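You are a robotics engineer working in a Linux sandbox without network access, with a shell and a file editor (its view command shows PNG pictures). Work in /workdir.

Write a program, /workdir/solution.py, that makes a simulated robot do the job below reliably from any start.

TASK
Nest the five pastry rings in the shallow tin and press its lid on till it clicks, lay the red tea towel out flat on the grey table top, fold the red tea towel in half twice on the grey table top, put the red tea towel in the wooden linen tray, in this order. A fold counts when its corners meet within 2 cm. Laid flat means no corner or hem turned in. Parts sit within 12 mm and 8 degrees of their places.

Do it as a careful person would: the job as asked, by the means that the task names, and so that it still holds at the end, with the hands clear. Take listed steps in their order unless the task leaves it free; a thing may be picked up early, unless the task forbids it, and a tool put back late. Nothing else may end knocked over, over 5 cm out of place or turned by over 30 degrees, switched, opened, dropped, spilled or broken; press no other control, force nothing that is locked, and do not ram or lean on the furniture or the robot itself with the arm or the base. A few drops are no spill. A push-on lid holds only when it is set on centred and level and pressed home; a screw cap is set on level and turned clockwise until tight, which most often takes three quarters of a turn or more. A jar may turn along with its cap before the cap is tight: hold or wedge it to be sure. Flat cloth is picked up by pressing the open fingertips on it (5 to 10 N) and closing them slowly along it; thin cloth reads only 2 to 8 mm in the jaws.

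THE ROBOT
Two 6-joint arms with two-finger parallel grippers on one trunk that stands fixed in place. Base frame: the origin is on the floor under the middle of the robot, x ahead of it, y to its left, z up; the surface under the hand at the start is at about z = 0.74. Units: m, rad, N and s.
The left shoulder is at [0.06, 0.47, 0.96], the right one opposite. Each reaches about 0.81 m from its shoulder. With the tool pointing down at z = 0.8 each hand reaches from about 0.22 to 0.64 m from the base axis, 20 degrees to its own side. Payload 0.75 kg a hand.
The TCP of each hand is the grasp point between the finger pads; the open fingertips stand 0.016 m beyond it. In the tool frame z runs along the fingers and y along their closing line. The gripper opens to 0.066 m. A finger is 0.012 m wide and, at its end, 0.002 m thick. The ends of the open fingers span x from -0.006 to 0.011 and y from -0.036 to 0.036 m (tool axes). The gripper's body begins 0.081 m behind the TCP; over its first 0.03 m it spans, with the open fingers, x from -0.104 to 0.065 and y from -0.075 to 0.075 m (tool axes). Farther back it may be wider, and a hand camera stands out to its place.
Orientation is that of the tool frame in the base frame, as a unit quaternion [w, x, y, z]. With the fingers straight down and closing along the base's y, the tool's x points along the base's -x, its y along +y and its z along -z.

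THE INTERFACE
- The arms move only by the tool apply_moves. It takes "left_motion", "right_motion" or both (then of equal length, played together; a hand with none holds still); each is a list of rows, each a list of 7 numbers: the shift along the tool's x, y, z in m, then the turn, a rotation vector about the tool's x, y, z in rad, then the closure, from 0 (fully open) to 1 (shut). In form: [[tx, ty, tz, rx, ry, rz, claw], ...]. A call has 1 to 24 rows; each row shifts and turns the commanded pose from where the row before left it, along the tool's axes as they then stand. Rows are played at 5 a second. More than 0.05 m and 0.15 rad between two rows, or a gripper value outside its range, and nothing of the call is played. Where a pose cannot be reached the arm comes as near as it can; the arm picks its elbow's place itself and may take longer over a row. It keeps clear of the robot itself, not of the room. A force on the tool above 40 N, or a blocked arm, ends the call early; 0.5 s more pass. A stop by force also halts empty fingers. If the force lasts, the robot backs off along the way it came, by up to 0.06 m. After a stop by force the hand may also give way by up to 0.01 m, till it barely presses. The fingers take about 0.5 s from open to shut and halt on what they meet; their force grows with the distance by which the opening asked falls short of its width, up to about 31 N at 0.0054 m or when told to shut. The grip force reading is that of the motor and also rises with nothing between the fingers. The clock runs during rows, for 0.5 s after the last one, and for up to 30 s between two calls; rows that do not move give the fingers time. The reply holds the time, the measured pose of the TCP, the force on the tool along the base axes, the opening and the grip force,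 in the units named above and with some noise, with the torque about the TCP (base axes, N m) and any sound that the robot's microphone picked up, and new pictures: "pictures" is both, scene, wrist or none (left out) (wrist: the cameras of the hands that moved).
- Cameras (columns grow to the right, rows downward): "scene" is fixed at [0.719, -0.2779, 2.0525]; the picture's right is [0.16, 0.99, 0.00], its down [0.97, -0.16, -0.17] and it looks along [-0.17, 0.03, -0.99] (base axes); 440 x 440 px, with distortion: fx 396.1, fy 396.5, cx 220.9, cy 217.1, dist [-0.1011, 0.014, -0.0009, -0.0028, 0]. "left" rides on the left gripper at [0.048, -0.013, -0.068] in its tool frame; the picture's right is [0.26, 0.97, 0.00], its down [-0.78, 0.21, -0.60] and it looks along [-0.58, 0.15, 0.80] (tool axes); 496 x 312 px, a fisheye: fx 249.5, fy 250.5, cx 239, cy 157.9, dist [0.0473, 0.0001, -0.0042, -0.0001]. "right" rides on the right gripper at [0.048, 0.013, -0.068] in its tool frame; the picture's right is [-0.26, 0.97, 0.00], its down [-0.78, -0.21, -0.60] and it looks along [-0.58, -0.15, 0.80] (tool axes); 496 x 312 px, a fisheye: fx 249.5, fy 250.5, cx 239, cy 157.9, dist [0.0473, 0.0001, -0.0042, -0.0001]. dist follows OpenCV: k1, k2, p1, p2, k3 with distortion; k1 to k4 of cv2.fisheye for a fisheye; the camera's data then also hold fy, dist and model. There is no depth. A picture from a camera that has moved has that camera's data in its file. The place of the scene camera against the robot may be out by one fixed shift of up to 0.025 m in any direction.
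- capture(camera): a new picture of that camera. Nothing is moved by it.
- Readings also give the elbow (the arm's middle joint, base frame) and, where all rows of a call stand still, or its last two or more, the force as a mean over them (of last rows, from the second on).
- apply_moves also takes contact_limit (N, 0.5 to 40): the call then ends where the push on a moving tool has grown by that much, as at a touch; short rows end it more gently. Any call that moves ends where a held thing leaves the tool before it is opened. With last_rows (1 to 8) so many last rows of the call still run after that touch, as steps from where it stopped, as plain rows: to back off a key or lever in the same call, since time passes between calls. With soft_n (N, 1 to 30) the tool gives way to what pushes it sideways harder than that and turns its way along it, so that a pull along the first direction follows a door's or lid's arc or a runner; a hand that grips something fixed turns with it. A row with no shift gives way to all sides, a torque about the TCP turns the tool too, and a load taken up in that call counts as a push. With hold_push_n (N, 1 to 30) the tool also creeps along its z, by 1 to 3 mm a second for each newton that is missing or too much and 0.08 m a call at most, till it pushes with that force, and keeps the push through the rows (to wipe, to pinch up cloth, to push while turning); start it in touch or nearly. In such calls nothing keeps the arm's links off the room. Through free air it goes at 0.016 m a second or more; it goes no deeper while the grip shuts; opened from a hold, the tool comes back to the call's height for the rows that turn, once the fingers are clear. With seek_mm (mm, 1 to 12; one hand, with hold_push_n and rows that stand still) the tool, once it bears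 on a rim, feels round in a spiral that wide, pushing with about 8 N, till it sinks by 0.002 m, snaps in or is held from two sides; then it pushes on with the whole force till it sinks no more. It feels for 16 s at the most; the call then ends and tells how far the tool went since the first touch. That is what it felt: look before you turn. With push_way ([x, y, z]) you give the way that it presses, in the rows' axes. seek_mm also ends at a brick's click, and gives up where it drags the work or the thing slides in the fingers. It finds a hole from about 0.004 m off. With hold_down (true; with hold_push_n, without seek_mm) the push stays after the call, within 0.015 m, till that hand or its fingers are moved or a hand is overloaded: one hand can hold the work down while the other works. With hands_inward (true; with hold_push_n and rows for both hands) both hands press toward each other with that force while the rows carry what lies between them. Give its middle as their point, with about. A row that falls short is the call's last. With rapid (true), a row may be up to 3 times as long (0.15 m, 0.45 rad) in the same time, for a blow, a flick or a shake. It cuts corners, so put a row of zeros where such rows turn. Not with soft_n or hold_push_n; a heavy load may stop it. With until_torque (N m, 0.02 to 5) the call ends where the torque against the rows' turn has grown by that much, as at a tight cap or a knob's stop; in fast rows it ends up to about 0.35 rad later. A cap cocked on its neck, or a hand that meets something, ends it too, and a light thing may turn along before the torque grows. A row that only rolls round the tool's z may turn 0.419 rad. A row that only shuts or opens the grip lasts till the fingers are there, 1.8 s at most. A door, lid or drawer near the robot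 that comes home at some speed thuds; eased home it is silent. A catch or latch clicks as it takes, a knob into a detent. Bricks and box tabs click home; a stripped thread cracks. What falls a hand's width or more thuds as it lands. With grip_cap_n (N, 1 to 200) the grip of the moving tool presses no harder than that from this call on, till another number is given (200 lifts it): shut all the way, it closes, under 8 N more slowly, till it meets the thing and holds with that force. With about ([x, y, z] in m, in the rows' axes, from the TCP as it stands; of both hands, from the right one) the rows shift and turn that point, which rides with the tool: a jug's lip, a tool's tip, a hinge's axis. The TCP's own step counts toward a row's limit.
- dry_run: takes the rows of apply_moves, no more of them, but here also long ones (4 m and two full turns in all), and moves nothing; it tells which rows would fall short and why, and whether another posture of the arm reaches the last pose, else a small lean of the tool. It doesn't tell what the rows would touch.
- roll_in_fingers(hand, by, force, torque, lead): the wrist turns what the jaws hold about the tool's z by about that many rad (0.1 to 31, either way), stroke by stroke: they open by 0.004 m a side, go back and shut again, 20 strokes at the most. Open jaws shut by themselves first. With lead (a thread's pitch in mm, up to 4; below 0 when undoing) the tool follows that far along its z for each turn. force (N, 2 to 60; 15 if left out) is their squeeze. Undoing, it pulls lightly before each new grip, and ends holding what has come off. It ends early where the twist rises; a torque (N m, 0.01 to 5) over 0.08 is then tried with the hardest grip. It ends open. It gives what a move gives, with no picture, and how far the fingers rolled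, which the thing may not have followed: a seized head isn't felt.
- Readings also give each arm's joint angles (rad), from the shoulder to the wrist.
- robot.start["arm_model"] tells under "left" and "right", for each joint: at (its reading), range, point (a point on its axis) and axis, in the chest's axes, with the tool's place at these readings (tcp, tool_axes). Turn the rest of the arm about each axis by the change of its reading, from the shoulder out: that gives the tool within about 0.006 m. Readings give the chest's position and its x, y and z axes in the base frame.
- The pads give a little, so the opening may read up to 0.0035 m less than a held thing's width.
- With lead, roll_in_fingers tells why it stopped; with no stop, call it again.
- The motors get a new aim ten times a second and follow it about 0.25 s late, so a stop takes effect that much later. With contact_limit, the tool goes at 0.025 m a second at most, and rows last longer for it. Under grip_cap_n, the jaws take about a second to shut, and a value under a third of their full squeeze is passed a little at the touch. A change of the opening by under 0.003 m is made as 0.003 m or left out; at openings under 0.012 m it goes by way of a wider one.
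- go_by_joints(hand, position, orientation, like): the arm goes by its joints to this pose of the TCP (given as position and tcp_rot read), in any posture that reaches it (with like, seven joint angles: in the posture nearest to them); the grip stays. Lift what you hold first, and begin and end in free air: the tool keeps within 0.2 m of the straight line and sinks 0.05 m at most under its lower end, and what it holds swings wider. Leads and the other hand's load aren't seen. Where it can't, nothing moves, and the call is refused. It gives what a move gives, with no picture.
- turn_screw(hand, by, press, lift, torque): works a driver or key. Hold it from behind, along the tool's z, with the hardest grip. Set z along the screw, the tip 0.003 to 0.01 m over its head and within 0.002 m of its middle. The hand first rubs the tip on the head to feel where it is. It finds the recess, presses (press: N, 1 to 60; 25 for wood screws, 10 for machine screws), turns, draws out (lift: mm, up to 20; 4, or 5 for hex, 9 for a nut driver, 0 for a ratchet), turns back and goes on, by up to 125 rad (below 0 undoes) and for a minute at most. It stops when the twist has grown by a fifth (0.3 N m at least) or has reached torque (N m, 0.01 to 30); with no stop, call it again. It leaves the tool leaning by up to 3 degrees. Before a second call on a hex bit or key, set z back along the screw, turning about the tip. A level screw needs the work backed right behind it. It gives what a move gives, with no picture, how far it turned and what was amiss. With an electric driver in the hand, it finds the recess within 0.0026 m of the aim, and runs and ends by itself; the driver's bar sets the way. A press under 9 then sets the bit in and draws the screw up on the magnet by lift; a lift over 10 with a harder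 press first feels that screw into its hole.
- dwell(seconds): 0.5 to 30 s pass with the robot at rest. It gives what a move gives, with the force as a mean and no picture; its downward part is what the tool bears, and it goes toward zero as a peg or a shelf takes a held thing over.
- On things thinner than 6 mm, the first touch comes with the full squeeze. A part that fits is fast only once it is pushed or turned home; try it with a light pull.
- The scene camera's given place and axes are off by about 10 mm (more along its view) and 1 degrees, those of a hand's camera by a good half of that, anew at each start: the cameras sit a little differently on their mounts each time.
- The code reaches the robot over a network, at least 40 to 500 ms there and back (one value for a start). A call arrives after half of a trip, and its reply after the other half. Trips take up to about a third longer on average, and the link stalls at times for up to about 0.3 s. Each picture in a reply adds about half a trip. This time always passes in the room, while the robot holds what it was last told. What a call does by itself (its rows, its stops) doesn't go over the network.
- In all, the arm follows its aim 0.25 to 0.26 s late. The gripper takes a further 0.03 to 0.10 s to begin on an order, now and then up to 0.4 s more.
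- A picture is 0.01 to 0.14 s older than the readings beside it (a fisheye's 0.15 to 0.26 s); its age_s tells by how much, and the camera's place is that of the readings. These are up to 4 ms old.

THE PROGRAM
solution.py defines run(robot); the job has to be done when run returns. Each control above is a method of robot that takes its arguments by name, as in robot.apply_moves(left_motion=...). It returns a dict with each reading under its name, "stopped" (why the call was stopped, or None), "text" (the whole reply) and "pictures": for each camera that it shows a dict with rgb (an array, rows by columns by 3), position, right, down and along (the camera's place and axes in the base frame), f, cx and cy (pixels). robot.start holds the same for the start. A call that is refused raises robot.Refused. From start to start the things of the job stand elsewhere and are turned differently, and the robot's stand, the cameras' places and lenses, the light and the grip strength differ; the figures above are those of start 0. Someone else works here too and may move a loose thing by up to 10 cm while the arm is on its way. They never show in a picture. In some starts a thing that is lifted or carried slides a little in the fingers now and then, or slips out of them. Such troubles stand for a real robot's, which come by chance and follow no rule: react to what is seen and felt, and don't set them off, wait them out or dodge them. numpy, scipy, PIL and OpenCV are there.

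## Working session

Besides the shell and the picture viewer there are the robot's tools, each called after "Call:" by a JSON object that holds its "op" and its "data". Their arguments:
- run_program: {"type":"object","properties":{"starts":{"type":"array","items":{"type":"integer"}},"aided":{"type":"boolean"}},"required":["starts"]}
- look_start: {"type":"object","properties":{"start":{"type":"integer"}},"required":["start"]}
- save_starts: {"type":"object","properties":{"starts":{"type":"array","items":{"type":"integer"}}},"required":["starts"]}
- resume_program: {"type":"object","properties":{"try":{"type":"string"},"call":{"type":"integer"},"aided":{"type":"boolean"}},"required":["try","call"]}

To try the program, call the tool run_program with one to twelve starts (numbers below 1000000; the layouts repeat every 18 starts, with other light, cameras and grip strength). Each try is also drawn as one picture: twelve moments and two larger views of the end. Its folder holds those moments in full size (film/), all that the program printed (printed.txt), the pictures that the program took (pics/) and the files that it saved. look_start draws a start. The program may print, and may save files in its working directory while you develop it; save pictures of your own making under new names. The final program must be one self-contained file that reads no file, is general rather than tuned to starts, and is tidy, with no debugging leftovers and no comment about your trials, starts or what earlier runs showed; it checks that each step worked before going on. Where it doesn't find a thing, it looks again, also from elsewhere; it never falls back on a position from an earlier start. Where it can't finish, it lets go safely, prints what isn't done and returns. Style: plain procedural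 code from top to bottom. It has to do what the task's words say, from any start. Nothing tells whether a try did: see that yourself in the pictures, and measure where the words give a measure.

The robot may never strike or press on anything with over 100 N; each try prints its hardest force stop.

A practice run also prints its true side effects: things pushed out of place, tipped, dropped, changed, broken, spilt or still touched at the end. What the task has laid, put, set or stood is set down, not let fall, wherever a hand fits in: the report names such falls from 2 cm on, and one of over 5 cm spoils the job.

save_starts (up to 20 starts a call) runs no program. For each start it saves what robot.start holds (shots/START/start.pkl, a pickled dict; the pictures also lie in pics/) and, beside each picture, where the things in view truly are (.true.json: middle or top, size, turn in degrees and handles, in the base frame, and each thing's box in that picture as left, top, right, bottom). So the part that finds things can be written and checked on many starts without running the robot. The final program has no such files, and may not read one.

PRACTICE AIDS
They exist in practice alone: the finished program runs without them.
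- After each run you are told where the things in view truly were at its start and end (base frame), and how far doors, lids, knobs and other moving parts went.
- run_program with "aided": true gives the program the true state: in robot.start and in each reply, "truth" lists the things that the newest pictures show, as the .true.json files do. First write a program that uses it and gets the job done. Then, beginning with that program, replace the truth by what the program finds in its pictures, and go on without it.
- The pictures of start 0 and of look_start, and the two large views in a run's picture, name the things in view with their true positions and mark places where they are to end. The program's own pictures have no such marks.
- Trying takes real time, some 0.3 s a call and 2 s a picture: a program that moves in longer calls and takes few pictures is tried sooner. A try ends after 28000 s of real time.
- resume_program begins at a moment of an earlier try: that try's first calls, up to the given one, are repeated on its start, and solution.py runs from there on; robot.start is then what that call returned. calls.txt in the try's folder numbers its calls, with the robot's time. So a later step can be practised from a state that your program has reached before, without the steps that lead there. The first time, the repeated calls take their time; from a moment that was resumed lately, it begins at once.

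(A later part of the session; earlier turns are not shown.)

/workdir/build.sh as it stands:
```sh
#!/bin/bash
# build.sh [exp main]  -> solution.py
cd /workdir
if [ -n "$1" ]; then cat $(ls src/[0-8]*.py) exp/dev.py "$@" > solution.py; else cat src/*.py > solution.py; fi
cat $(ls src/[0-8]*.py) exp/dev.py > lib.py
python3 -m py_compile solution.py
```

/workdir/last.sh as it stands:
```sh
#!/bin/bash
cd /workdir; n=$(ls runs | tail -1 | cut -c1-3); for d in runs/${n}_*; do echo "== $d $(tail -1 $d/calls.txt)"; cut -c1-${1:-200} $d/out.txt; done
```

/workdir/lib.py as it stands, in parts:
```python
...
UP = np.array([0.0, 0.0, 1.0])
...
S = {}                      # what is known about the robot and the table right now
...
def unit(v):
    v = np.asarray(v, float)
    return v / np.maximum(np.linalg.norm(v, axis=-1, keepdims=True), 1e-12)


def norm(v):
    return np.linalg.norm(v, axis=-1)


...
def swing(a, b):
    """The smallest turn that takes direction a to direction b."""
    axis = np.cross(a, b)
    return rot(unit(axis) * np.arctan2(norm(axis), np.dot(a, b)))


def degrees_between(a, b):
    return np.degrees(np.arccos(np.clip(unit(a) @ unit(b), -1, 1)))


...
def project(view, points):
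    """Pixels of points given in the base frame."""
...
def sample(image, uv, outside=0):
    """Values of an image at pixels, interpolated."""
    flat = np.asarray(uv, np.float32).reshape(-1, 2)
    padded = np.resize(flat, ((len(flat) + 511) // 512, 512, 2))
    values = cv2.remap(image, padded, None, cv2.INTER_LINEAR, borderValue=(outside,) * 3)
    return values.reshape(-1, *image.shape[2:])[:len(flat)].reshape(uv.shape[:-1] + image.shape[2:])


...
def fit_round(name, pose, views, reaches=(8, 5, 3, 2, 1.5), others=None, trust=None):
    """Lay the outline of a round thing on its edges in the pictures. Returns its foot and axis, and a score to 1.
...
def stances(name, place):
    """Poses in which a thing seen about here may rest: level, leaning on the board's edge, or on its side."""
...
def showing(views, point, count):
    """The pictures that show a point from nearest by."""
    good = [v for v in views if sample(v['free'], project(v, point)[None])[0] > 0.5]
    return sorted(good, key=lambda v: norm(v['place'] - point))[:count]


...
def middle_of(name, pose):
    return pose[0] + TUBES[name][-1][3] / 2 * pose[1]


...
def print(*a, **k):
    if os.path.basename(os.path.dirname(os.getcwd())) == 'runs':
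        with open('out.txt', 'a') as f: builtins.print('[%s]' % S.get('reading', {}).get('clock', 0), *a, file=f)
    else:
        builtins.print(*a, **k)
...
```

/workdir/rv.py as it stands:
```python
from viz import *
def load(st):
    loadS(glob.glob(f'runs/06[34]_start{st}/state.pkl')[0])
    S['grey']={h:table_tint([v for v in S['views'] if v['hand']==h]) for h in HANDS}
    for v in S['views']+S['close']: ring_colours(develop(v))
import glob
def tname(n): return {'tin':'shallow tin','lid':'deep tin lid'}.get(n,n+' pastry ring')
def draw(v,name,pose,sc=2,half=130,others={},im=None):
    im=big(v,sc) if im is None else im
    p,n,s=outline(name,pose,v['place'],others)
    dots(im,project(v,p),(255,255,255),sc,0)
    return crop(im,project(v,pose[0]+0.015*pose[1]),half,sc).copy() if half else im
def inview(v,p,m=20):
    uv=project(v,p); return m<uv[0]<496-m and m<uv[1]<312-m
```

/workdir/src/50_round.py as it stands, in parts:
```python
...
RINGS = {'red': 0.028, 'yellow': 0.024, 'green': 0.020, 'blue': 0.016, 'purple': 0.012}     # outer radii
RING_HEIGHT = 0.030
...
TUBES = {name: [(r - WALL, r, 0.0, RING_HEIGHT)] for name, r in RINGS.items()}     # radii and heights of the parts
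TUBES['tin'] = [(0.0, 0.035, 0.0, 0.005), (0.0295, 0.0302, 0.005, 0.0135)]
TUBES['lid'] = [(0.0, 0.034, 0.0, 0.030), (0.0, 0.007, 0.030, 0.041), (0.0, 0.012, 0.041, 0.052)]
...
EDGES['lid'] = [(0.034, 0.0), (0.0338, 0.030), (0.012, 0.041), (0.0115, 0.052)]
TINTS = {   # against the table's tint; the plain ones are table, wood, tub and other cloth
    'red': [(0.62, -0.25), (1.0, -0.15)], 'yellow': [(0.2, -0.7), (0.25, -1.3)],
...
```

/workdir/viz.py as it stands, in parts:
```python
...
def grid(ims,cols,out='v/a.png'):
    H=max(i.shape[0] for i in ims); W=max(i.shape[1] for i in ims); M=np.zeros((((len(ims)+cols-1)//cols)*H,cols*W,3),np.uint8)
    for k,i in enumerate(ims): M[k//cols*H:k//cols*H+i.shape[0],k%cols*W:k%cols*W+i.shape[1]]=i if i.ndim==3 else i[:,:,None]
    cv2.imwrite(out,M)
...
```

Call:
{"op": "run_program", "data": {"starts": [48,49,50,51,52,53,58,60], "aided": true}}

```text
start 48: the program ran to its end; ended at 189 s after 565 calls; force stops 0; side effects: none; picture: runs/064_start48/film.png
truly, at the start (base frame, m): shallow tin middle [0.381, 0.109, 0.759], turned 143.0 degrees; purple pastry ring middle [0.295, 0.259, 0.767], turned -95.0 degrees; blue pastry ring middle [0.294, 0.105, 0.767], turned 61.0 degrees; green pastry ring middle [0.239, 0.279, 0.763], turned -2.0 degrees; yellow pastry ring middle [0.378, 0.242, 0.767], turned 103.0 degrees; red pastry ring middle [0.262, 0.198, 0.767], turned 162.0 degrees; deep tin lid middle [0.567, 0.167, 0.775], turned -17.0 degrees; red tea towel middle [0.437, -0.121, 0.757], its own corners [[0.315, -0.047, 0.77], [0.35, -0.241, 0.741], [0.578, -0.209, 0.755], [0.561, -0.054, 0.741]], 25% lying open; grey table top top [0.598, -0.123, 0.74], turned -90.0 degrees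; linen tray top [0.424, -0.471, 0.746], turned -84.0 degrees; pastry board middle [0.357, 0.174, 0.746], turned -94.0 degrees; wooden linen tray middle [0.424, -0.471, 0.757], turned -84.0 degrees; wooden coaster middle [0.59, 0.167, 0.744], turned -114.0 degrees
truly, at the end (base frame, m): shallow tin middle [0.381, 0.109, 0.759], turned 143.0 degrees; purple pastry ring middle [0.295, 0.259, 0.767], turned -95.0 degrees; blue pastry ring middle [0.294, 0.105, 0.767], turned 61.0 degrees; green pastry ring middle [0.239, 0.279, 0.763], turned -2.0 degrees; yellow pastry ring middle [0.378, 0.242, 0.767], turned 103.0 degrees; red pastry ring middle [0.262, 0.198, 0.767], turned 162.0 degrees; deep tin lid middle [0.567, 0.167, 0.775], turned -17.0 degrees; red tea towel middle [0.437, -0.121, 0.757], its own corners [[0.315, -0.047, 0.77], [0.35, -0.241, 0.741], [0.578, -0.209, 0.755], [0.561, -0.054, 0.741]], 25% lying open; grey table top top [0.598, -0.123, 0.74], turned -90.0 degrees; linen tray top [0.424, -0.471, 0.746], turned -84.0 degrees; wooden coaster middle [0.59, 0.167, 0.744], turned -114.0 degrees; pastry board middle [0.357, 0.174, 0.746], turned -94.0 degrees; blue washing tub middle [0.605, 0.388, 0.772], turned -92.0 degrees; wooden linen tray middle [0.424, -0.471, 0.757], turned -84.0 degrees; candle leaflet middle [0.887, 0.107, 0.873], turned -90.0 degrees

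start 49: the program ran to its end; ended at 81 s after 24 calls; force stops 0; side effects: none; picture: runs/064_start49/film.png
truly, at the start (base frame, m): shallow tin middle [0.378, 0.142, 0.759], turned -90.0 degrees; purple pastry ring middle [0.451, 0.268, 0.767], turned 160.0 degrees; blue pastry ring middle [0.286, 0.187, 0.767], turned -111.0 degrees; green pastry ring middle [0.247, 0.089, 0.762], turned 102.0 degrees; yellow pastry ring middle [0.368, 0.223, 0.767], turned 149.0 degrees; red pastry ring middle [0.498, 0.116, 0.767], turned -30.0 degrees; deep tin lid middle [0.548, 0.223, 0.771], turned 54.0 degrees; red tea towel middle [0.437, -0.121, 0.757], its own corners [[0.315, -0.047, 0.77], [0.35, -0.241, 0.741], [0.578, -0.209, 0.755], [0.561, -0.054, 0.741]], 25% lying open; grey table top top [0.598, -0.123, 0.74], turned -90.0 degrees; linen tray top [0.452, -0.434, 0.746], turned -78.0 degrees; pastry board middle [0.378, 0.187, 0.746], turned -90.0 degrees; wooden coaster middle [0.588, 0.167, 0.744], turned -90.0 degrees; blue washing tub middle [0.63, 0.388, 0.772], turned -91.0 degrees; wooden linen tray middle [0.452, -0.434, 0.757], turned -78.0 degrees
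truly, at the end (base frame, m): shallow tin middle [0.378, 0.142, 0.759], turned -90.0 degrees; purple pastry ring middle [0.451, 0.268, 0.767], turned 160.0 degrees; blue pastry ring middle [0.286, 0.187, 0.767], turned -111.0 degrees; green pastry ring middle [0.247, 0.089, 0.762], turned 102.0 degrees; yellow pastry ring middle [0.368, 0.223, 0.767], turned 149.0 degrees; red pastry ring middle [0.498, 0.116, 0.767], turned -30.0 degrees; deep tin lid middle [0.548, 0.223, 0.771], turned 54.0 degrees; red tea towel middle [0.437, -0.121, 0.757], its own corners [[0.315, -0.047, 0.77], [0.35, -0.241, 0.741], [0.578, -0.209, 0.755], [0.561, -0.054, 0.741]], 25% lying open; grey table top top [0.598, -0.123, 0.74], turned -90.0 degrees; linen tray top [0.452, -0.434, 0.746], turned -78.0 degrees; pastry board middle [0.378, 0.187, 0.746], turned -90.0 degrees; wooden coaster middle [0.588, 0.167, 0.744], turned -90.0 degrees; blue washing tub middle [0.63, 0.388, 0.772], turned -91.0 degrees; wooden linen tray middle [0.452, -0.434, 0.757], turned -78.0 degrees; candle leaflet middle [0.887, 0.107, 0.873], turned -90.0 degrees; beech candle block middle [0.783, 0.177, 0.524], turned -90.0 degrees

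start 50: the program ran to its end; ended at 89 s after 24 calls; force stops 0; side effects: none; picture: runs/064_start50/film.png
truly, at the start (base frame, m): shallow tin middle [0.374, 0.134, 0.759], turned -91.0 degrees; purple pastry ring middle [0.454, 0.172, 0.767], turned 32.0 degrees; blue pastry ring middle [0.269, 0.157, 0.767], turned 13.0 degrees; green pastry ring middle [0.257, 0.238, 0.767], turned -57.0 degrees; yellow pastry ring middle [0.352, 0.262, 0.767], turned -173.0 degrees; red pastry ring middle [0.489, 0.081, 0.764], turned 83.0 degrees; deep tin lid middle [0.638, 0.173, 0.774], turned -11.0 degrees; red tea towel middle [0.438, -0.12, 0.758], its own corners [[0.315, -0.048, 0.77], [0.348, -0.216, 0.777], [0.578, -0.209, 0.755], [0.561, -0.054, 0.741]], 24% lying open; grey table top top [0.598, -0.123, 0.74], turned -90.0 degrees; linen tray top [0.414, -0.355, 0.746], turned -96.0 degrees; pastry board middle [0.374, 0.179, 0.746], turned -91.0 degrees; wooden coaster middle [0.594, 0.201, 0.744], turned -122.0 degrees; wooden linen tray middle [0.414, -0.355, 0.757], turned -96.0 degrees
truly, at the end (base frame, m): shallow tin middle [0.374, 0.134, 0.759], turned -91.0 degrees; purple pastry ring middle [0.454, 0.172, 0.767], turned 32.0 degrees; blue pastry ring middle [0.269, 0.157, 0.767], turned 13.0 degrees; green pastry ring middle [0.257, 0.238, 0.767], turned -57.0 degrees; yellow pastry ring middle [0.352, 0.262, 0.767], turned -173.0 degrees; red pastry ring middle [0.489, 0.081, 0.764], turned 83.0 degrees; deep tin lid middle [0.638, 0.173, 0.774], turned -11.0 degrees; red tea towel middle [0.438, -0.12, 0.758], its own corners [[0.315, -0.048, 0.77], [0.348, -0.216, 0.777], [0.578, -0.209, 0.755], [0.561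, -0.054, 0.741]], 24% lying open; grey table top top [0.598, -0.123, 0.74], turned -90.0 degrees; linen tray top [0.414, -0.355, 0.746], turned -96.0 degrees; wooden coaster middle [0.594, 0.201, 0.744], turned -122.0 degrees; blue washing tub middle [0.624, 0.388, 0.772], turned -91.0 degrees; pastry board middle [0.374, 0.179, 0.746], turned -91.0 degrees; wooden linen tray middle [0.414, -0.355, 0.757], turned -96.0 degrees; candle leaflet middle [0.887, 0.107, 0.873], turned -90.0 degrees; red letter candle middle [0.743, 0.243, 0.544], turned -90.0 degrees

start 51: the program ran to its end; ended at 81 s after 24 calls; force stops 0; side effects: none; picture: runs/064_start51/film.png
truly, at the start (base frame, m): shallow tin middle [0.456, 0.101, 0.759], turned 179.0 degrees; purple pastry ring middle [0.363, 0.207, 0.767], turned -46.0 degrees; blue pastry ring middle [0.27, 0.276, 0.767], turned -2.0 degrees; green pastry ring middle [0.26, 0.215, 0.767], turned 21.0 degrees; yellow pastry ring middle [0.406, 0.297, 0.763], turned -48.0 degrees; red pastry ring middle [0.496, 0.221, 0.767], turned -50.0 degrees; deep tin lid middle [0.637, 0.161, 0.772], turned -2.0 degrees; red tea towel middle [0.437, -0.121, 0.757], its own corners [[0.315, -0.047, 0.77], [0.35, -0.241, 0.741], [0.578, -0.209, 0.755], [0.561, -0.054, 0.741]], 25% lying open; grey table top top [0.598, -0.123, 0.74], turned -90.0 degrees; linen tray top [0.446, -0.436, 0.746], turned -113.0 degrees; wooden linen tray middle [0.446, -0.436, 0.757], turned -113.0 degrees
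truly, at the end (base frame, m): shallow tin middle [0.378, 0.152, 0.759], turned 171.0 degrees; purple pastry ring middle [0.363, 0.207, 0.767], turned -46.0 degrees; blue pastry ring middle [0.27, 0.276, 0.767], turned -2.0 degrees; green pastry ring middle [0.26, 0.215, 0.767], turned 21.0 degrees; yellow pastry ring middle [0.406, 0.297, 0.763], turned -48.0 degrees; red pastry ring middle [0.496, 0.221, 0.767], turned -50.0 degrees; deep tin lid middle [0.637, 0.161, 0.772], turned -2.0 degrees; red tea towel middle [0.437, -0.121, 0.757], its own corners [[0.315, -0.047, 0.77], [0.35, -0.241, 0.741], [0.578, -0.209, 0.755], [0.561, -0.054, 0.741]], 25% lying open; grey table top top [0.598, -0.123, 0.74], turned -90.0 degrees; linen tray top [0.446, -0.436, 0.746], turned -113.0 degrees; wooden coaster middle [0.608, 0.219, 0.744], turned -109.0 degrees; blue washing tub middle [0.633, 0.384, 0.772], turned -91.0 degrees; pastry board middle [0.378, 0.187, 0.746], turned -90.0 degrees; wooden linen tray middle [0.446, -0.436, 0.757], turned -113.0 degrees; candle leaflet middle [0.887, 0.107, 0.873], turned -90.0 degrees; blue letter candle middle [0.743, 0.199, 0.544], turned -90.0 degrees

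start 52: the program ran to its end; ended at 91 s after 24 calls; force stops 0; side effects: none; picture: runs/064_start52/film.png
truly, at the start (base frame, m): shallow tin middle [0.333, 0.114, 0.759], turned -31.0 degrees; purple pastry ring middle [0.502, 0.229, 0.767], turned 110.0 degrees; blue pastry ring middle [0.247, 0.171, 0.767], turned 131.0 degrees; green pastry ring middle [0.288, 0.285, 0.762], turned -79.0 degrees; yellow pastry ring middle [0.371, 0.253, 0.767], turned -59.0 degrees; red pastry ring middle [0.43, 0.143, 0.767], turned 97.0 degrees; deep tin lid middle [0.596, 0.162, 0.774], turned 77.0 degrees; red tea towel middle [0.437, -0.121, 0.757], its own corners [[0.315, -0.047, 0.77], [0.35, -0.241, 0.741], [0.578, -0.209, 0.755], [0.561, -0.054, 0.741]], 25% lying open; grey table top top [0.598, -0.123, 0.74], turned -90.0 degrees; linen tray top [0.458, -0.398, 0.746], turned -73.0 degrees; pastry board middle [0.368, 0.168, 0.746], turned -95.0 degrees; wooden coaster middle [0.635, 0.17, 0.744], turned -125.0 degrees
truly, at the end (base frame, m): shallow tin middle [0.333, 0.114, 0.759], turned -31.0 degrees; purple pastry ring middle [0.502, 0.229, 0.767], turned 110.0 degrees; blue pastry ring middle [0.247, 0.171, 0.767], turned 131.0 degrees; green pastry ring middle [0.288, 0.285, 0.762], turned -79.0 degrees; yellow pastry ring middle [0.371, 0.253, 0.767], turned -59.0 degrees; red pastry ring middle [0.43, 0.143, 0.767], turned 97.0 degrees; deep tin lid middle [0.596, 0.162, 0.774], turned 77.0 degrees; red tea towel middle [0.437, -0.121, 0.757], its own corners [[0.315, -0.047, 0.77], [0.35, -0.241, 0.741], [0.578, -0.209, 0.755], [0.561, -0.054, 0.741]], 25% lying open; grey table top top [0.598, -0.123, 0.74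], turned -90.0 degrees; linen tray top [0.458, -0.398, 0.746], turned -73.0 degrees; wooden coaster middle [0.635, 0.17, 0.744], turned -125.0 degrees; pastry board middle [0.368, 0.168, 0.746], turned -95.0 degrees; blue washing tub middle [0.636, 0.382, 0.772], turned -94.0 degrees; wooden linen tray middle [0.458, -0.398, 0.757], turned -73.0 degrees; candle leaflet middle [0.887, 0.107, 0.873], turned -90.0 degrees

start 53: the program ran to its end; ended at 95 s after 24 calls; force stops 0; side effects: none; picture: runs/064_start53/film.png
truly, at the start (base frame, m): shallow tin middle [0.351, 0.115, 0.759], turned -113.0 degrees; purple pastry ring middle [0.408, 0.264, 0.767], turned 93.0 degrees; blue pastry ring middle [0.311, 0.223, 0.767], turned -107.0 degrees; green pastry ring middle [0.323, 0.294, 0.763], turned 176.0 degrees; yellow pastry ring middle [0.264, 0.131, 0.767], turned 3.0 degrees; red pastry ring middle [0.47, 0.163, 0.767], turned -60.0 degrees; deep tin lid middle [0.577, 0.113, 0.772], turned -107.0 degrees; red tea towel middle [0.437, -0.121, 0.757], its own corners [[0.315, -0.047, 0.77], [0.35, -0.241, 0.741], [0.578, -0.209, 0.755], [0.561, -0.054, 0.741]], 25% lying open; grey table top top [0.598, -0.123, 0.74], turned -90.0 degrees; linen tray top [0.403, -0.376, 0.746], turned -85.0 degrees; pastry board middle [0.378, 0.187, 0.746], turned -90.0 degrees; wooden linen tray middle [0.403, -0.376, 0.757], turned -85.0 degrees
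truly, at the end (base frame, m): shallow tin middle [0.351, 0.115, 0.759], turned -113.0 degrees; purple pastry ring middle [0.408, 0.264, 0.767], turned 93.0 degrees; blue pastry ring middle [0.311, 0.223, 0.767], turned -107.0 degrees; green pastry ring middle [0.323, 0.294, 0.763], turned 176.0 degrees; yellow pastry ring middle [0.264, 0.131, 0.767], turned 3.0 degrees; red pastry ring middle [0.47, 0.163, 0.767], turned -60.0 degrees; deep tin lid middle [0.577, 0.113, 0.772], turned -107.0 degrees; red tea towel middle [0.437, -0.121, 0.757], its own corners [[0.315, -0.047, 0.77], [0.35, -0.241, 0.741], [0.578, -0.209, 0.755], [0.561, -0.054, 0.741]], 25% lying open; grey table top top [0.598, -0.123, 0.74], turned -90.0 degrees; linen tray top [0.403, -0.376, 0.746], turned -85.0 degrees; wooden coaster middle [0.607, 0.166, 0.744], turned -96.0 degrees; pastry board middle [0.378, 0.187, 0.746], turned -90.0 degrees; wooden linen tray middle [0.403, -0.376, 0.757], turned -85.0 degrees; blue washing tub middle [0.647, 0.385, 0.772], turned -90.0 degrees; candle leaflet middle [0.887, 0.107, 0.873], turned -90.0 degrees

start 58: the program ran to its end; ended at 103 s after 28 calls; force stops 0; side effects: none; picture: runs/064_start58/film.png
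truly, at the start (base frame, m): shallow tin middle [0.366, 0.131, 0.759], turned -87.0 degrees; purple pastry ring middle [0.309, 0.199, 0.767], turned -61.0 degrees; blue pastry ring middle [0.534, 0.192, 0.756], turned -86.0 degrees; green pastry ring middle [0.241, 0.251, 0.767], turned 44.0 degrees; yellow pastry ring middle [0.401, 0.253, 0.767], turned -49.0 degrees; red pastry ring middle [0.449, 0.093, 0.767], turned -174.0 degrees; deep tin lid middle [0.62, 0.172, 0.775], turned 9.0 degrees; red tea towel middle [0.437, -0.121, 0.757], its own corners [[0.315, -0.047, 0.77], [0.35, -0.241, 0.741], [0.578, -0.209, 0.755], [0.561, -0.054, 0.741]], 25% lying open; grey table top top [0.598, -0.123, 0.74], turned -90.0 degrees; linen tray top [0.462, -0.46, 0.746], turned -82.0 degrees; wooden linen tray middle [0.462, -0.46, 0.757], turned -82.0 degrees; pastry board middle [0.364, 0.176, 0.746], turned -87.0 degrees; wooden coaster middle [0.612, 0.156, 0.744], turned -58.0 degrees
truly, at the end (base frame, m): shallow tin middle [0.366, 0.131, 0.759], turned -87.0 degrees; purple pastry ring middle [0.309, 0.199, 0.767], turned -61.0 degrees; blue pastry ring middle [0.534, 0.192, 0.756], turned -86.0 degrees; green pastry ring middle [0.241, 0.251, 0.767], turned 44.0 degrees; yellow pastry ring middle [0.401, 0.253, 0.767], turned -49.0 degrees; red pastry ring middle [0.449, 0.093, 0.767], turned -174.0 degrees; deep tin lid middle [0.62, 0.172, 0.775], turned 9.0 degrees; red tea towel middle [0.437, -0.121, 0.757], its own corners [[0.315, -0.047, 0.77], [0.35, -0.241, 0.741], [0.578, -0.209, 0.755], [0.561, -0.054, 0.741]], 25% lying open; grey table top top [0.598, -0.123, 0.74], turned -90.0 degrees; linen tray top [0.462, -0.46, 0.746], turned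 -82.0 degrees; pastry board middle [0.364, 0.176, 0.746], turned -87.0 degrees; wooden coaster middle [0.612, 0.156, 0.744], turned -58.0 degrees; blue washing tub middle [0.644, 0.381, 0.772], turned -88.0 degrees; wooden linen tray middle [0.462, -0.46, 0.757], turned -82.0 degrees; candle leaflet middle [0.887, 0.107, 0.873], turned -90.0 degrees

start 60: the program ran to its end; ended at 100 s after 28 calls; force stops 0; side effects: none; picture: runs/064_start60/film.png
truly, at the start (base frame, m): shallow tin middle [0.354, 0.111, 0.759], turned -103.0 degrees; purple pastry ring middle [0.514, 0.174, 0.752], turned -89.0 degrees; blue pastry ring middle [0.43, 0.274, 0.767], turned -86.0 degrees; green pastry ring middle [0.248, 0.197, 0.767], turned 59.0 degrees; yellow pastry ring middle [0.365, 0.294, 0.762], turned -95.0 degrees; red pastry ring middle [0.472, 0.095, 0.767], turned -122.0 degrees; deep tin lid middle [0.616, 0.169, 0.775], turned 26.0 degrees; red tea towel middle [0.437, -0.121, 0.757], its own corners [[0.315, -0.047, 0.77], [0.35, -0.241, 0.741], [0.578, -0.209, 0.755], [0.561, -0.054, 0.741]], 25% lying open; grey table top top [0.598, -0.123, 0.74], turned -90.0 degrees; linen tray top [0.451, -0.472, 0.746], turned -106.0 degrees
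truly, at the end (base frame, m): shallow tin middle [0.354, 0.111, 0.759], turned -103.0 degrees; purple pastry ring middle [0.514, 0.174, 0.752], turned -89.0 degrees; blue pastry ring middle [0.43, 0.274, 0.767], turned -86.0 degrees; green pastry ring middle [0.248, 0.197, 0.767], turned 59.0 degrees; yellow pastry ring middle [0.365, 0.294, 0.762], turned -95.0 degrees; red pastry ring middle [0.472, 0.095, 0.767], turned -122.0 degrees; deep tin lid middle [0.616, 0.169, 0.775], turned 26.0 degrees; red tea towel middle [0.437, -0.121, 0.757], its own corners [[0.315, -0.047, 0.77], [0.35, -0.241, 0.741], [0.578, -0.209, 0.755], [0.561, -0.054, 0.741]], 25% lying open; grey table top top [0.598, -0.123, 0.74], turned -90.0 degrees; linen tray top [0.451, -0.472, 0.746], turned -106.0 degrees; pastry board middle [0.361, 0.183, 0.746], turned -88.0 degrees; wooden coaster middle [0.593, 0.146, 0.744], turned -71.0 degrees; blue washing tub middle [0.618, 0.392, 0.772], turned -90.0 degrees; wooden linen tray middle [0.451, -0.472, 0.757], turned -106.0 degrees; red letter candle middle [0.743, 0.243, 0.544], turned -90.0 degrees; candle leaflet middle [0.887, 0.107, 0.873], turned -90.0 degrees
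```

```bash
cd /workdir; ./last.sh 200 | grep -v '^\[[0-9.]*\] \['
```

```text
== runs/064_start48 565 189.2 s dry_run
[77.4] a move fell short: ["row 4 (row 4: the arm can't take that pose from this posture; short by 0.017 m and 0.07 rad)"]
[78.7] a move fell short: ["row 2 (row 2: the arm can't take that pose from this posture; short by 0.004 m and 0.035 rad)"]
[85.4] saved state at call 24 clock 85.4
[86.3] a move fell short: ['row 1 (row 1: joint 4, 6 at its end (1 is at the shoulder); short by 0.008 m and 0.052 rad)']
[86.3] 0 0 0.0 ['0.400*', '0.400*', '0.400*', '0.400*', '0.400*']
[86.3] 0 0 0.15 ['0.400*', '0.400*', '0.400*', '0.400*', '0.400*']
[86.3] 0 0 0.3 ['0.400*', '0.400*', '0.400*', '0.400*', '0.400*']
[86.3] -90 0 0.0 ['0.400*', '0.400*', '0.400*', '0.400*', '0.400*']
[86.3] -90 0 0.15 ['0.236', '0.231', '0.217', '0.105', '0.105']
[86.3] -90 0 0.3 ['0.236', '0.231', '0.222', '0.138', '0.105']
[86.3] -45 0 0.0 ['0.400*', '0.400*', '0.400*', '0.400*', '0.400*']
[86.3] -45 0 0.15 ['0.400*', '0.400*', '0.400*', '0.400*', '0.400*']
[86.3] -45 0 0.3 ['0.400*', '0.400*', '0.400*', '0.400*', '0.400*']
[86.3] 180 0 0.0 ['0.208', '0.203', '0.189', '0.105', '0.105']
[86.3] 180 0 0.15 ['0.208', '0.203', '0.189', '0.105', '0.105']
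[86.3] 180 0 0.3 ['0.208', '0.208', '0.194', '0.142', '0.105']
[86.3] 0 30 0.0 ['0.400*', '0.400*', '0.400*', '0.400*', '0.400*']
[86.3] 0 30 0.15 ['0.400*', '0.400*', '0.400*', '0.400*', '0.400*']
[86.3] 0 30 0.3 ['0.400*', '0.400*', '0.400*', '0.400*', '0.400*']
[86.3] 0 -20 0.0 ['0.400*', '0.400*', '0.400*', '0.400*', '0.400*']
[86.3] 0 -20 0.15 ['0.400*', '0.400*', '0.400*', '0.400*', '0.400*']
[86.3] 0 -20 0.3 ['0.400*', '0.400*', '0.400*', '0.400*', '0.400*']
== runs/064_start49 24 80.6 s apply_moves
[72.0] a move fell short: ['row 10 (row 10: joint 6 at its end (1 is at the shoulder); short by 0.005 m and 0.07 rad)']
[73.5] a move fell short: ["row 4 (row 4: the arm can't take that pose from this posture; short by 0.008 m and 0.035 rad)"]
[74.8] a move fell short: ["row 3 (row 3: the arm can't take that pose from this posture; short by 0.009 m and 0.087 rad)"]
[80.6] a move fell short: ['row 11 (row 11: joint 6 at its end (1 is at the shoulder); short by 0.004 m and 0.052 rad)']
[80.6] saved state at call 24 clock 80.6
== runs/064_start50 24 89.1 s apply_moves
[73.3] a move fell short: ['row 9 (row 9: joint 6 at its end (1 is at the shoulder); short by 0.004 m and 0.052 rad)']
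[89.1] saved state at call 24 clock 89.1
== runs/064_start51 24 81.2 s apply_moves
[71.2] a move fell short: ['row 11 (row 11: joint 6 at its end (1 is at the shoulder); short by 0.003 m and 0.052 rad)']
[72.9] a move fell short: ["row 4 (row 4: the arm can't take that pose from this posture; short by 0.024 m and 0.105 rad)"]
[74.1] a move fell short: ["row 2 (row 2: the arm can't take that pose from this posture; short by 0.005 m and 0.035 rad)"]
[81.2] saved state at call 24 clock 81.2
== runs/064_start52 24 91.2 s apply_moves
[75.2] a move fell short: ['row 10 (row 10: joint 6 at its end (1 is at the shoulder); short by 0.004 m and 0.07 rad)']
[91.2] saved state at call 24 clock 91.2
== runs/064_start53 24 94.4 s apply_moves
[78.0] a move fell short: ['row 10 (row 10: joint 6 at its end (1 is at the shoulder); short by 0.003 m and 0.052 rad)']
[94.4] saved state at call 24 clock 94.4
== runs/064_start58 28 103.0 s apply_moves
[73.8] a move fell short: ['row 10 (row 10: joint 6 at its end (1 is at the shoulder); short by 0.004 m and 0.07 rad)']
[103.0] a move fell short: ['row 11 (row 11: joint 6 at its end (1 is at the shoulder); short by 0.003 m and 0.052 rad)']
[103.0] saved state at call 28 clock 103.0
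== runs/064_start60 28 100.0 s apply_moves
[71.4] a move fell short: ['row 10 (row 10: joint 6 at its end (1 is at the shoulder); short by 0.003 m and 0.035 rad)']
[100.0] a move fell short: ['row 11 (row 11: joint 6 at its end (1 is at the shoulder); short by 0.004 m and 0.052 rad)']
[100.0] saved state at call 28 clock 100.0
```

```bash
cd /workdir
sed -i "s/for v in S\['views'\]+S\['close'\]/for v in S['views']+S['close']+S.get('over',[])/" rv.py
cat > t46.py <<'E'
from rv import *
import lib
from scipy.optimize import minimize
data={'tin':[],'lid':[]}
ims=[]
for st in (48,49,50,52,53,58,60):
    load(st)
    for name in data:
        t=S['T'][tname(name)]; c=np.array(t['centre'])
        vs=[v for v in S['views']+S['over'] if v['hand']=='left']
        pose=max((fit_round(name,p,showing(vs,c,6),(10,7,5,4,3,2,1.5)) for p in stances(name,c)),key=lambda f:f[1])[0]
        cl=[v for v in S['close'] if v['name']==t['name'] and inview(v,c,30)]
        pose,sc=fit_round(name,pose,cl,(8,5,4,3,2,1.5))
        red=np.array(S['T']['red pastry ring']['centre']); off=middle_of('red',fit_round('red',(red-0.015*UP,UP),showing(vs,red,6))[0])-red
        print(st,name,len(cl),round(sc,2),((middle_of(name,pose)-c-off)*1000).round(1),round(degrees_between(pose[1],UP),1),t['tilt'])
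        data[name].append((pose,cl))
        if st==53: ims+=[draw(v,name,pose,3,230) for v in cl[1:]]
def rz(items,rs,zs):
    a=np.linspace(0,2*np.pi,60,endpoint=False); tot=np.zeros((len(zs),len(rs))); cnt=tot+1e-6
    R,Z,A=np.meshgrid(rs,zs,a)
    for pose,views in items:
      M=swing(UP,pose[1])
      P=pose[0]+np.stack([R*np.cos(A),R*np.sin(A),Z],-1)@M.T; T=np.stack([-np.sin(A),np.cos(A),0*A],-1)@M.T
      for v in views:
        n=unit(np.cross(P-v['place'],T))*(norm(P-v['place'])/v['f'])[...,None]*0.5
        u1,u2=project(v,P+n),project(v,P-n)
        e=norm(sample(v['shade'],u1)-sample(v['shade'],u2)); f=sample(v['free'],u1)>0.99
        tot+=(e/(e+0.08)*f).sum(-1); cnt=cnt+f.sum(-1)
    return tot/cnt
for name,H,r0 in (('tin',0.02,0.022),('lid',0.06,0.002)):
    rs,zs=np.arange(r0,0.04,0.00025),np.arange(-0.005,H,0.00025)
    M=rz(data[name],rs,zs)
    pk=np.argwhere((M==ndimage.maximum_filter(M,5))&(M>0.6*M.max()))
    print([(round(rs[j]*1000,1).item(),round(zs[i]*1000,1).item(),round(M[i,j],2).item()) for i,j in pk])
    k=460/len(zs); ims.append(cv2.resize((255*(M/M.max())**2).astype(np.uint8)[::-1],None,fx=k,fy=k))
grid(ims,4)
E
python3 t46.py
```

```text
48 tin 4 0.61 [ 0.8  0.6 -3. ] 0.4 0
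48 lid 4 0.49 [ 1.3  2.2 -2.7] 4.0 0
49 tin 4 0.61 [-1.   1.   0.5] 0.4 0
49 lid 4 0.46 [-0.1  0.5  2.4] 6.1 8
50 tin 4 0.58 [-3.1 -1.2  2. ] 0.9 0
50 lid 4 0.45 [-4.2  3.1  3.5] 16.6 13
52 tin 4 0.65 [-0.8 -0.6 -0.2] 0.3 0
52 lid 4 0.45 [ 0.1  2.1 -0.5] 11.3 12
53 tin 4 0.59 [-1.   1.   0.7] 0.6 0
53 lid 4 0.47 [-0.2 -0.8 -0. ] 9.7 9
58 tin 4 0.59 [-0.9  0.1  0.1] 0.4 0
58 lid 4 0.48 [-0.8  1.3 -1.7] 3.9 0
60 tin 4 0.57 [-1.1  0.8  0.1] 2.0 0
60 lid 4 0.47 [ 0.2 -0.7  1.9] 2.8 0
[(34.3, -0.7, 0.47), (32.8, 1.0, 0.48), (35.5, 1.3, 0.47), (34.0, 2.5, 0.47), (30.3, 3.8, 0.5), (35.3, 6.0, 0.54), (31.5, 6.3, 0.42), (25.8, 7.0, 0.39), (26.8, 8.5, 0.4), (28.3, 10.0, 0.39), (30.3, 13.5, 0.61)]
[(33.8, 31.0, 0.4), (6.3, 33.5, 0.61), (32.3, 33.8, 0.4), (2.0, 35.5, 0.41), (11.0, 40.5, 0.52), (2.0, 47.0, 0.38), (10.0, 52.5, 0.62), (5.3, 55.3, 0.46), (2.8, 56.3, 0.47)]
```

View /workdir/v/a.png

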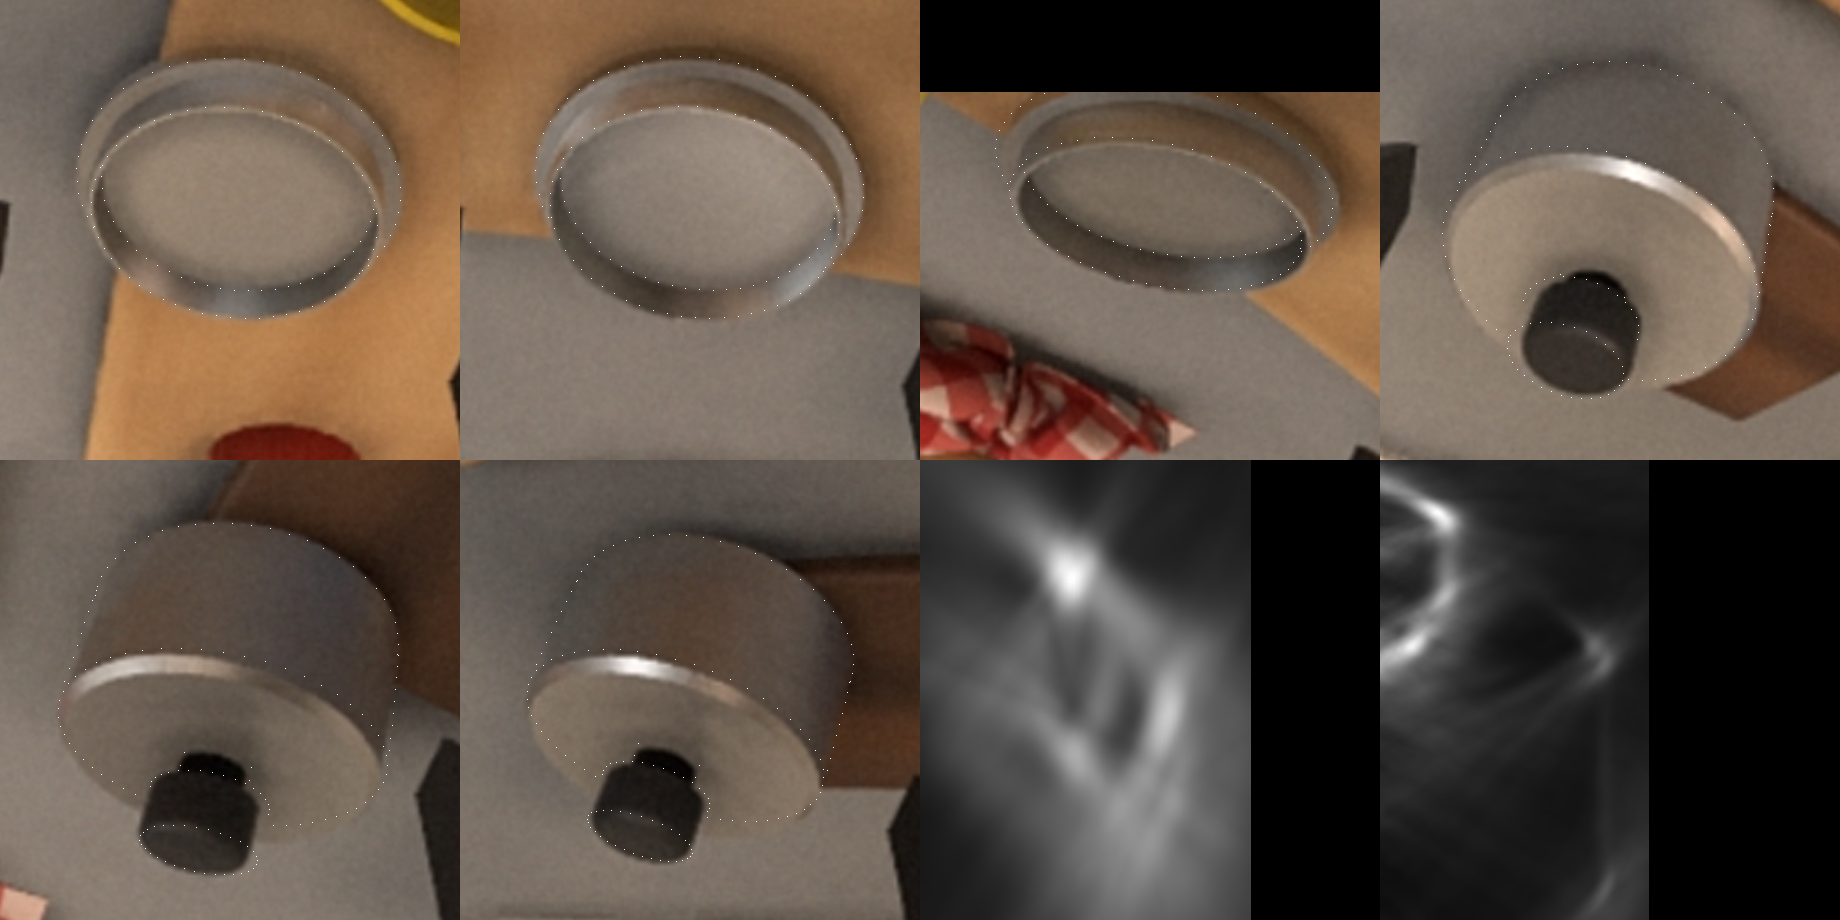

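```bash
cd /workdir && python3 - <<'E'
s=open('src/50_round.py').read()
a=s.index("TUBES['tin']"); b=s.index("TINTS = {")
s=s[:a]+'''TUBES['tin'] = [(0.0, 0.035, 0.0, 0.004), (0.030, 0.035, 0.004, 0.006), (0.030, 0.0306, 0.006, 0.0135)]
TUBES['lid'] = [(0.0, 0.034, 0.0, 0.031), (0.0, 0.0323, 0.031, 0.0335), (0.0, 0.0063, 0.0335, 0.041),
                (0.0, 0.0105, 0.041, 0.0525)]
EDGES = {name: [(r, z) for r in TUBES[name][0][:2] for z in (0.0, RING_HEIGHT)] for name in RINGS}
EDGES['tin'] = [(0.035, 0.006), (0.0303, 0.0135), (0.030, 0.004)]
EDGES['lid'] = [(0.034, 0.0), (0.034, 0.031), (0.0323, 0.0335), (0.0063, 0.0335), (0.0105, 0.041), (0.0103, 0.0525)]
'''+s[b:]
open('src/50_round.py','w').write(s)
E
./build.sh exp/e41.py; python3 t46.py
cat > t47.py <<'E'
from rv import *
exec(open('t46.py').read().split("def rz")[1].split("for name,H")[0].join(["def rz",""]))
for name in RINGS:
    items=[]
    for st in (37,38,40,41,43,45,47):
        load(st); t=S['T'][tname(name)]
        if t['tilt']: continue
        c=np.array(t['centre']); vs=showing([v for v in S['views']+S['close'] if v['hand']=='left'],c,4)
        pose,sc=fit_round(name,(c-0.015*UP,UP),vs,(14,10,7,5,4,3,2,1.5))
        if sc>0.5: items.append((pose,vs))
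    rs,zs=RINGS[name]+np.arange(-0.005,0.003,0.0002),np.arange(-0.004,0.034,0.0004)
    M=rz(items,rs,zs); pk=np.argwhere((M==ndimage.maximum_filter(M,7))&(M>0.7*M.max()))
    print(name,len(items),[(round(rs[j]*1000,1).item(),round(zs[i]*1000,1).item(),round(M[i,j],2).item()) for i,j in pk])
    i=np.argmin(abs(zs-0.03)); print(np.round(M[i]*100).astype(int))
E
python3 t47.py
```

```text
48 tin 4 0.61 [ 0.8  0.6 -3.1] 0.6 0
48 lid 4 0.52 [ 1.   2.5 -2.2] 1.4 0
49 tin 4 0.61 [-1.1  1.   0.4] 0.7 0
49 lid 4 0.5 [-0.6  0.6  2.3] 6.5 8
50 tin 4 0.59 [-3.2 -1.2  1.9] 1.3 0
50 lid 4 0.52 [-4.1  3.1  3.9] 15.3 13
52 tin 4 0.65 [-0.9 -0.6 -0.3] 0.6 0
52 lid 4 0.51 [-0.7  2.2 -0. ] 12.3 12
53 tin 4 0.58 [-1.   0.9  0.6] 0.8 0
53 lid 4 0.52 [-0.7 -0.5  0.3] 8.7 9
58 tin 4 0.59 [-0.9  0.1  0. ] 0.7 0
58 lid 4 0.51 [-1.4  1.4 -1.2] 0.5 0
60 tin 4 0.56 [-0.9  0.7  0.1] 2.0 0
60 lid 4 0.5 [-0.4 -0.5  2.5] 0.7 0
[(34.3, -0.5, 0.47), (32.8, 1.0, 0.48), (35.5, 1.5, 0.47), (34.0, 2.5, 0.47), (30.3, 3.8, 0.5), (35.3, 6.0, 0.55), (31.5, 6.5, 0.42), (25.8, 7.0, 0.39), (26.8, 8.5, 0.39), (28.3, 10.0, 0.39), (32.0, 12.3, 0.46), (30.0, 13.5, 0.62)]
[(33.0, 32.8, 0.44), (6.3, 34.0, 0.61), (11.3, 41.8, 0.57), (10.5, 52.3, 0.68), (5.8, 55.5, 0.43), (2.0, 57.3, 0.43)]
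red 6 [(27.4, -0.8, 0.68), (27.8, 29.2, 0.71), (26.2, 29.6, 0.76)]
[37 38 40 43 45 48 51 54 57 61 64 68 70 73 74 75 76 75 75 73 72 71 70 70 70 70 69 67 65 62 59 55 51 47 44 41 38 36 34 33]
yellow 6 [(23.6, -0.8, 0.63), (22.2, 29.2, 0.81)]
[40 42 44 46 49 52 55 58 62 66 69 73 75 78 79 80 79 79 77 74 71 69 66 64 63 64 65 64 63 61 58 56 53 49 46 43 41 38 36 34]
green 5 [(19.4, -0.8, 0.6), (18.0, 29.6, 0.77)]
[35 37 39 41 43 46 50 53 57 62 65 69 72 74 76 77 77 76 75 73 71 68 66 63 62 62 61 59 57 54 51 47 44 41 38 36 34 32 31 30]
blue 4 [(15.4, -0.8, 0.6), (14.0, 30.0, 0.8)]
[41 43 46 48 51 54 57 61 64 68 72 75 77 79 80 80 79 78 76 73 69 66 65 64 64 65 65 64 63 61 59 57 53 50 47 44 41 39 37 36]
purple 6 [(11.6, -0.4, 0.59), (9.8, 30.4, 0.83)]
[38 40 42 45 48 52 56 61 65 70 74 77 80 82 82 82 81 79 77 74 72 69 69 69 68 67 66 64 61 58 55 52 48 45 41 38 36 34 32 30]
```

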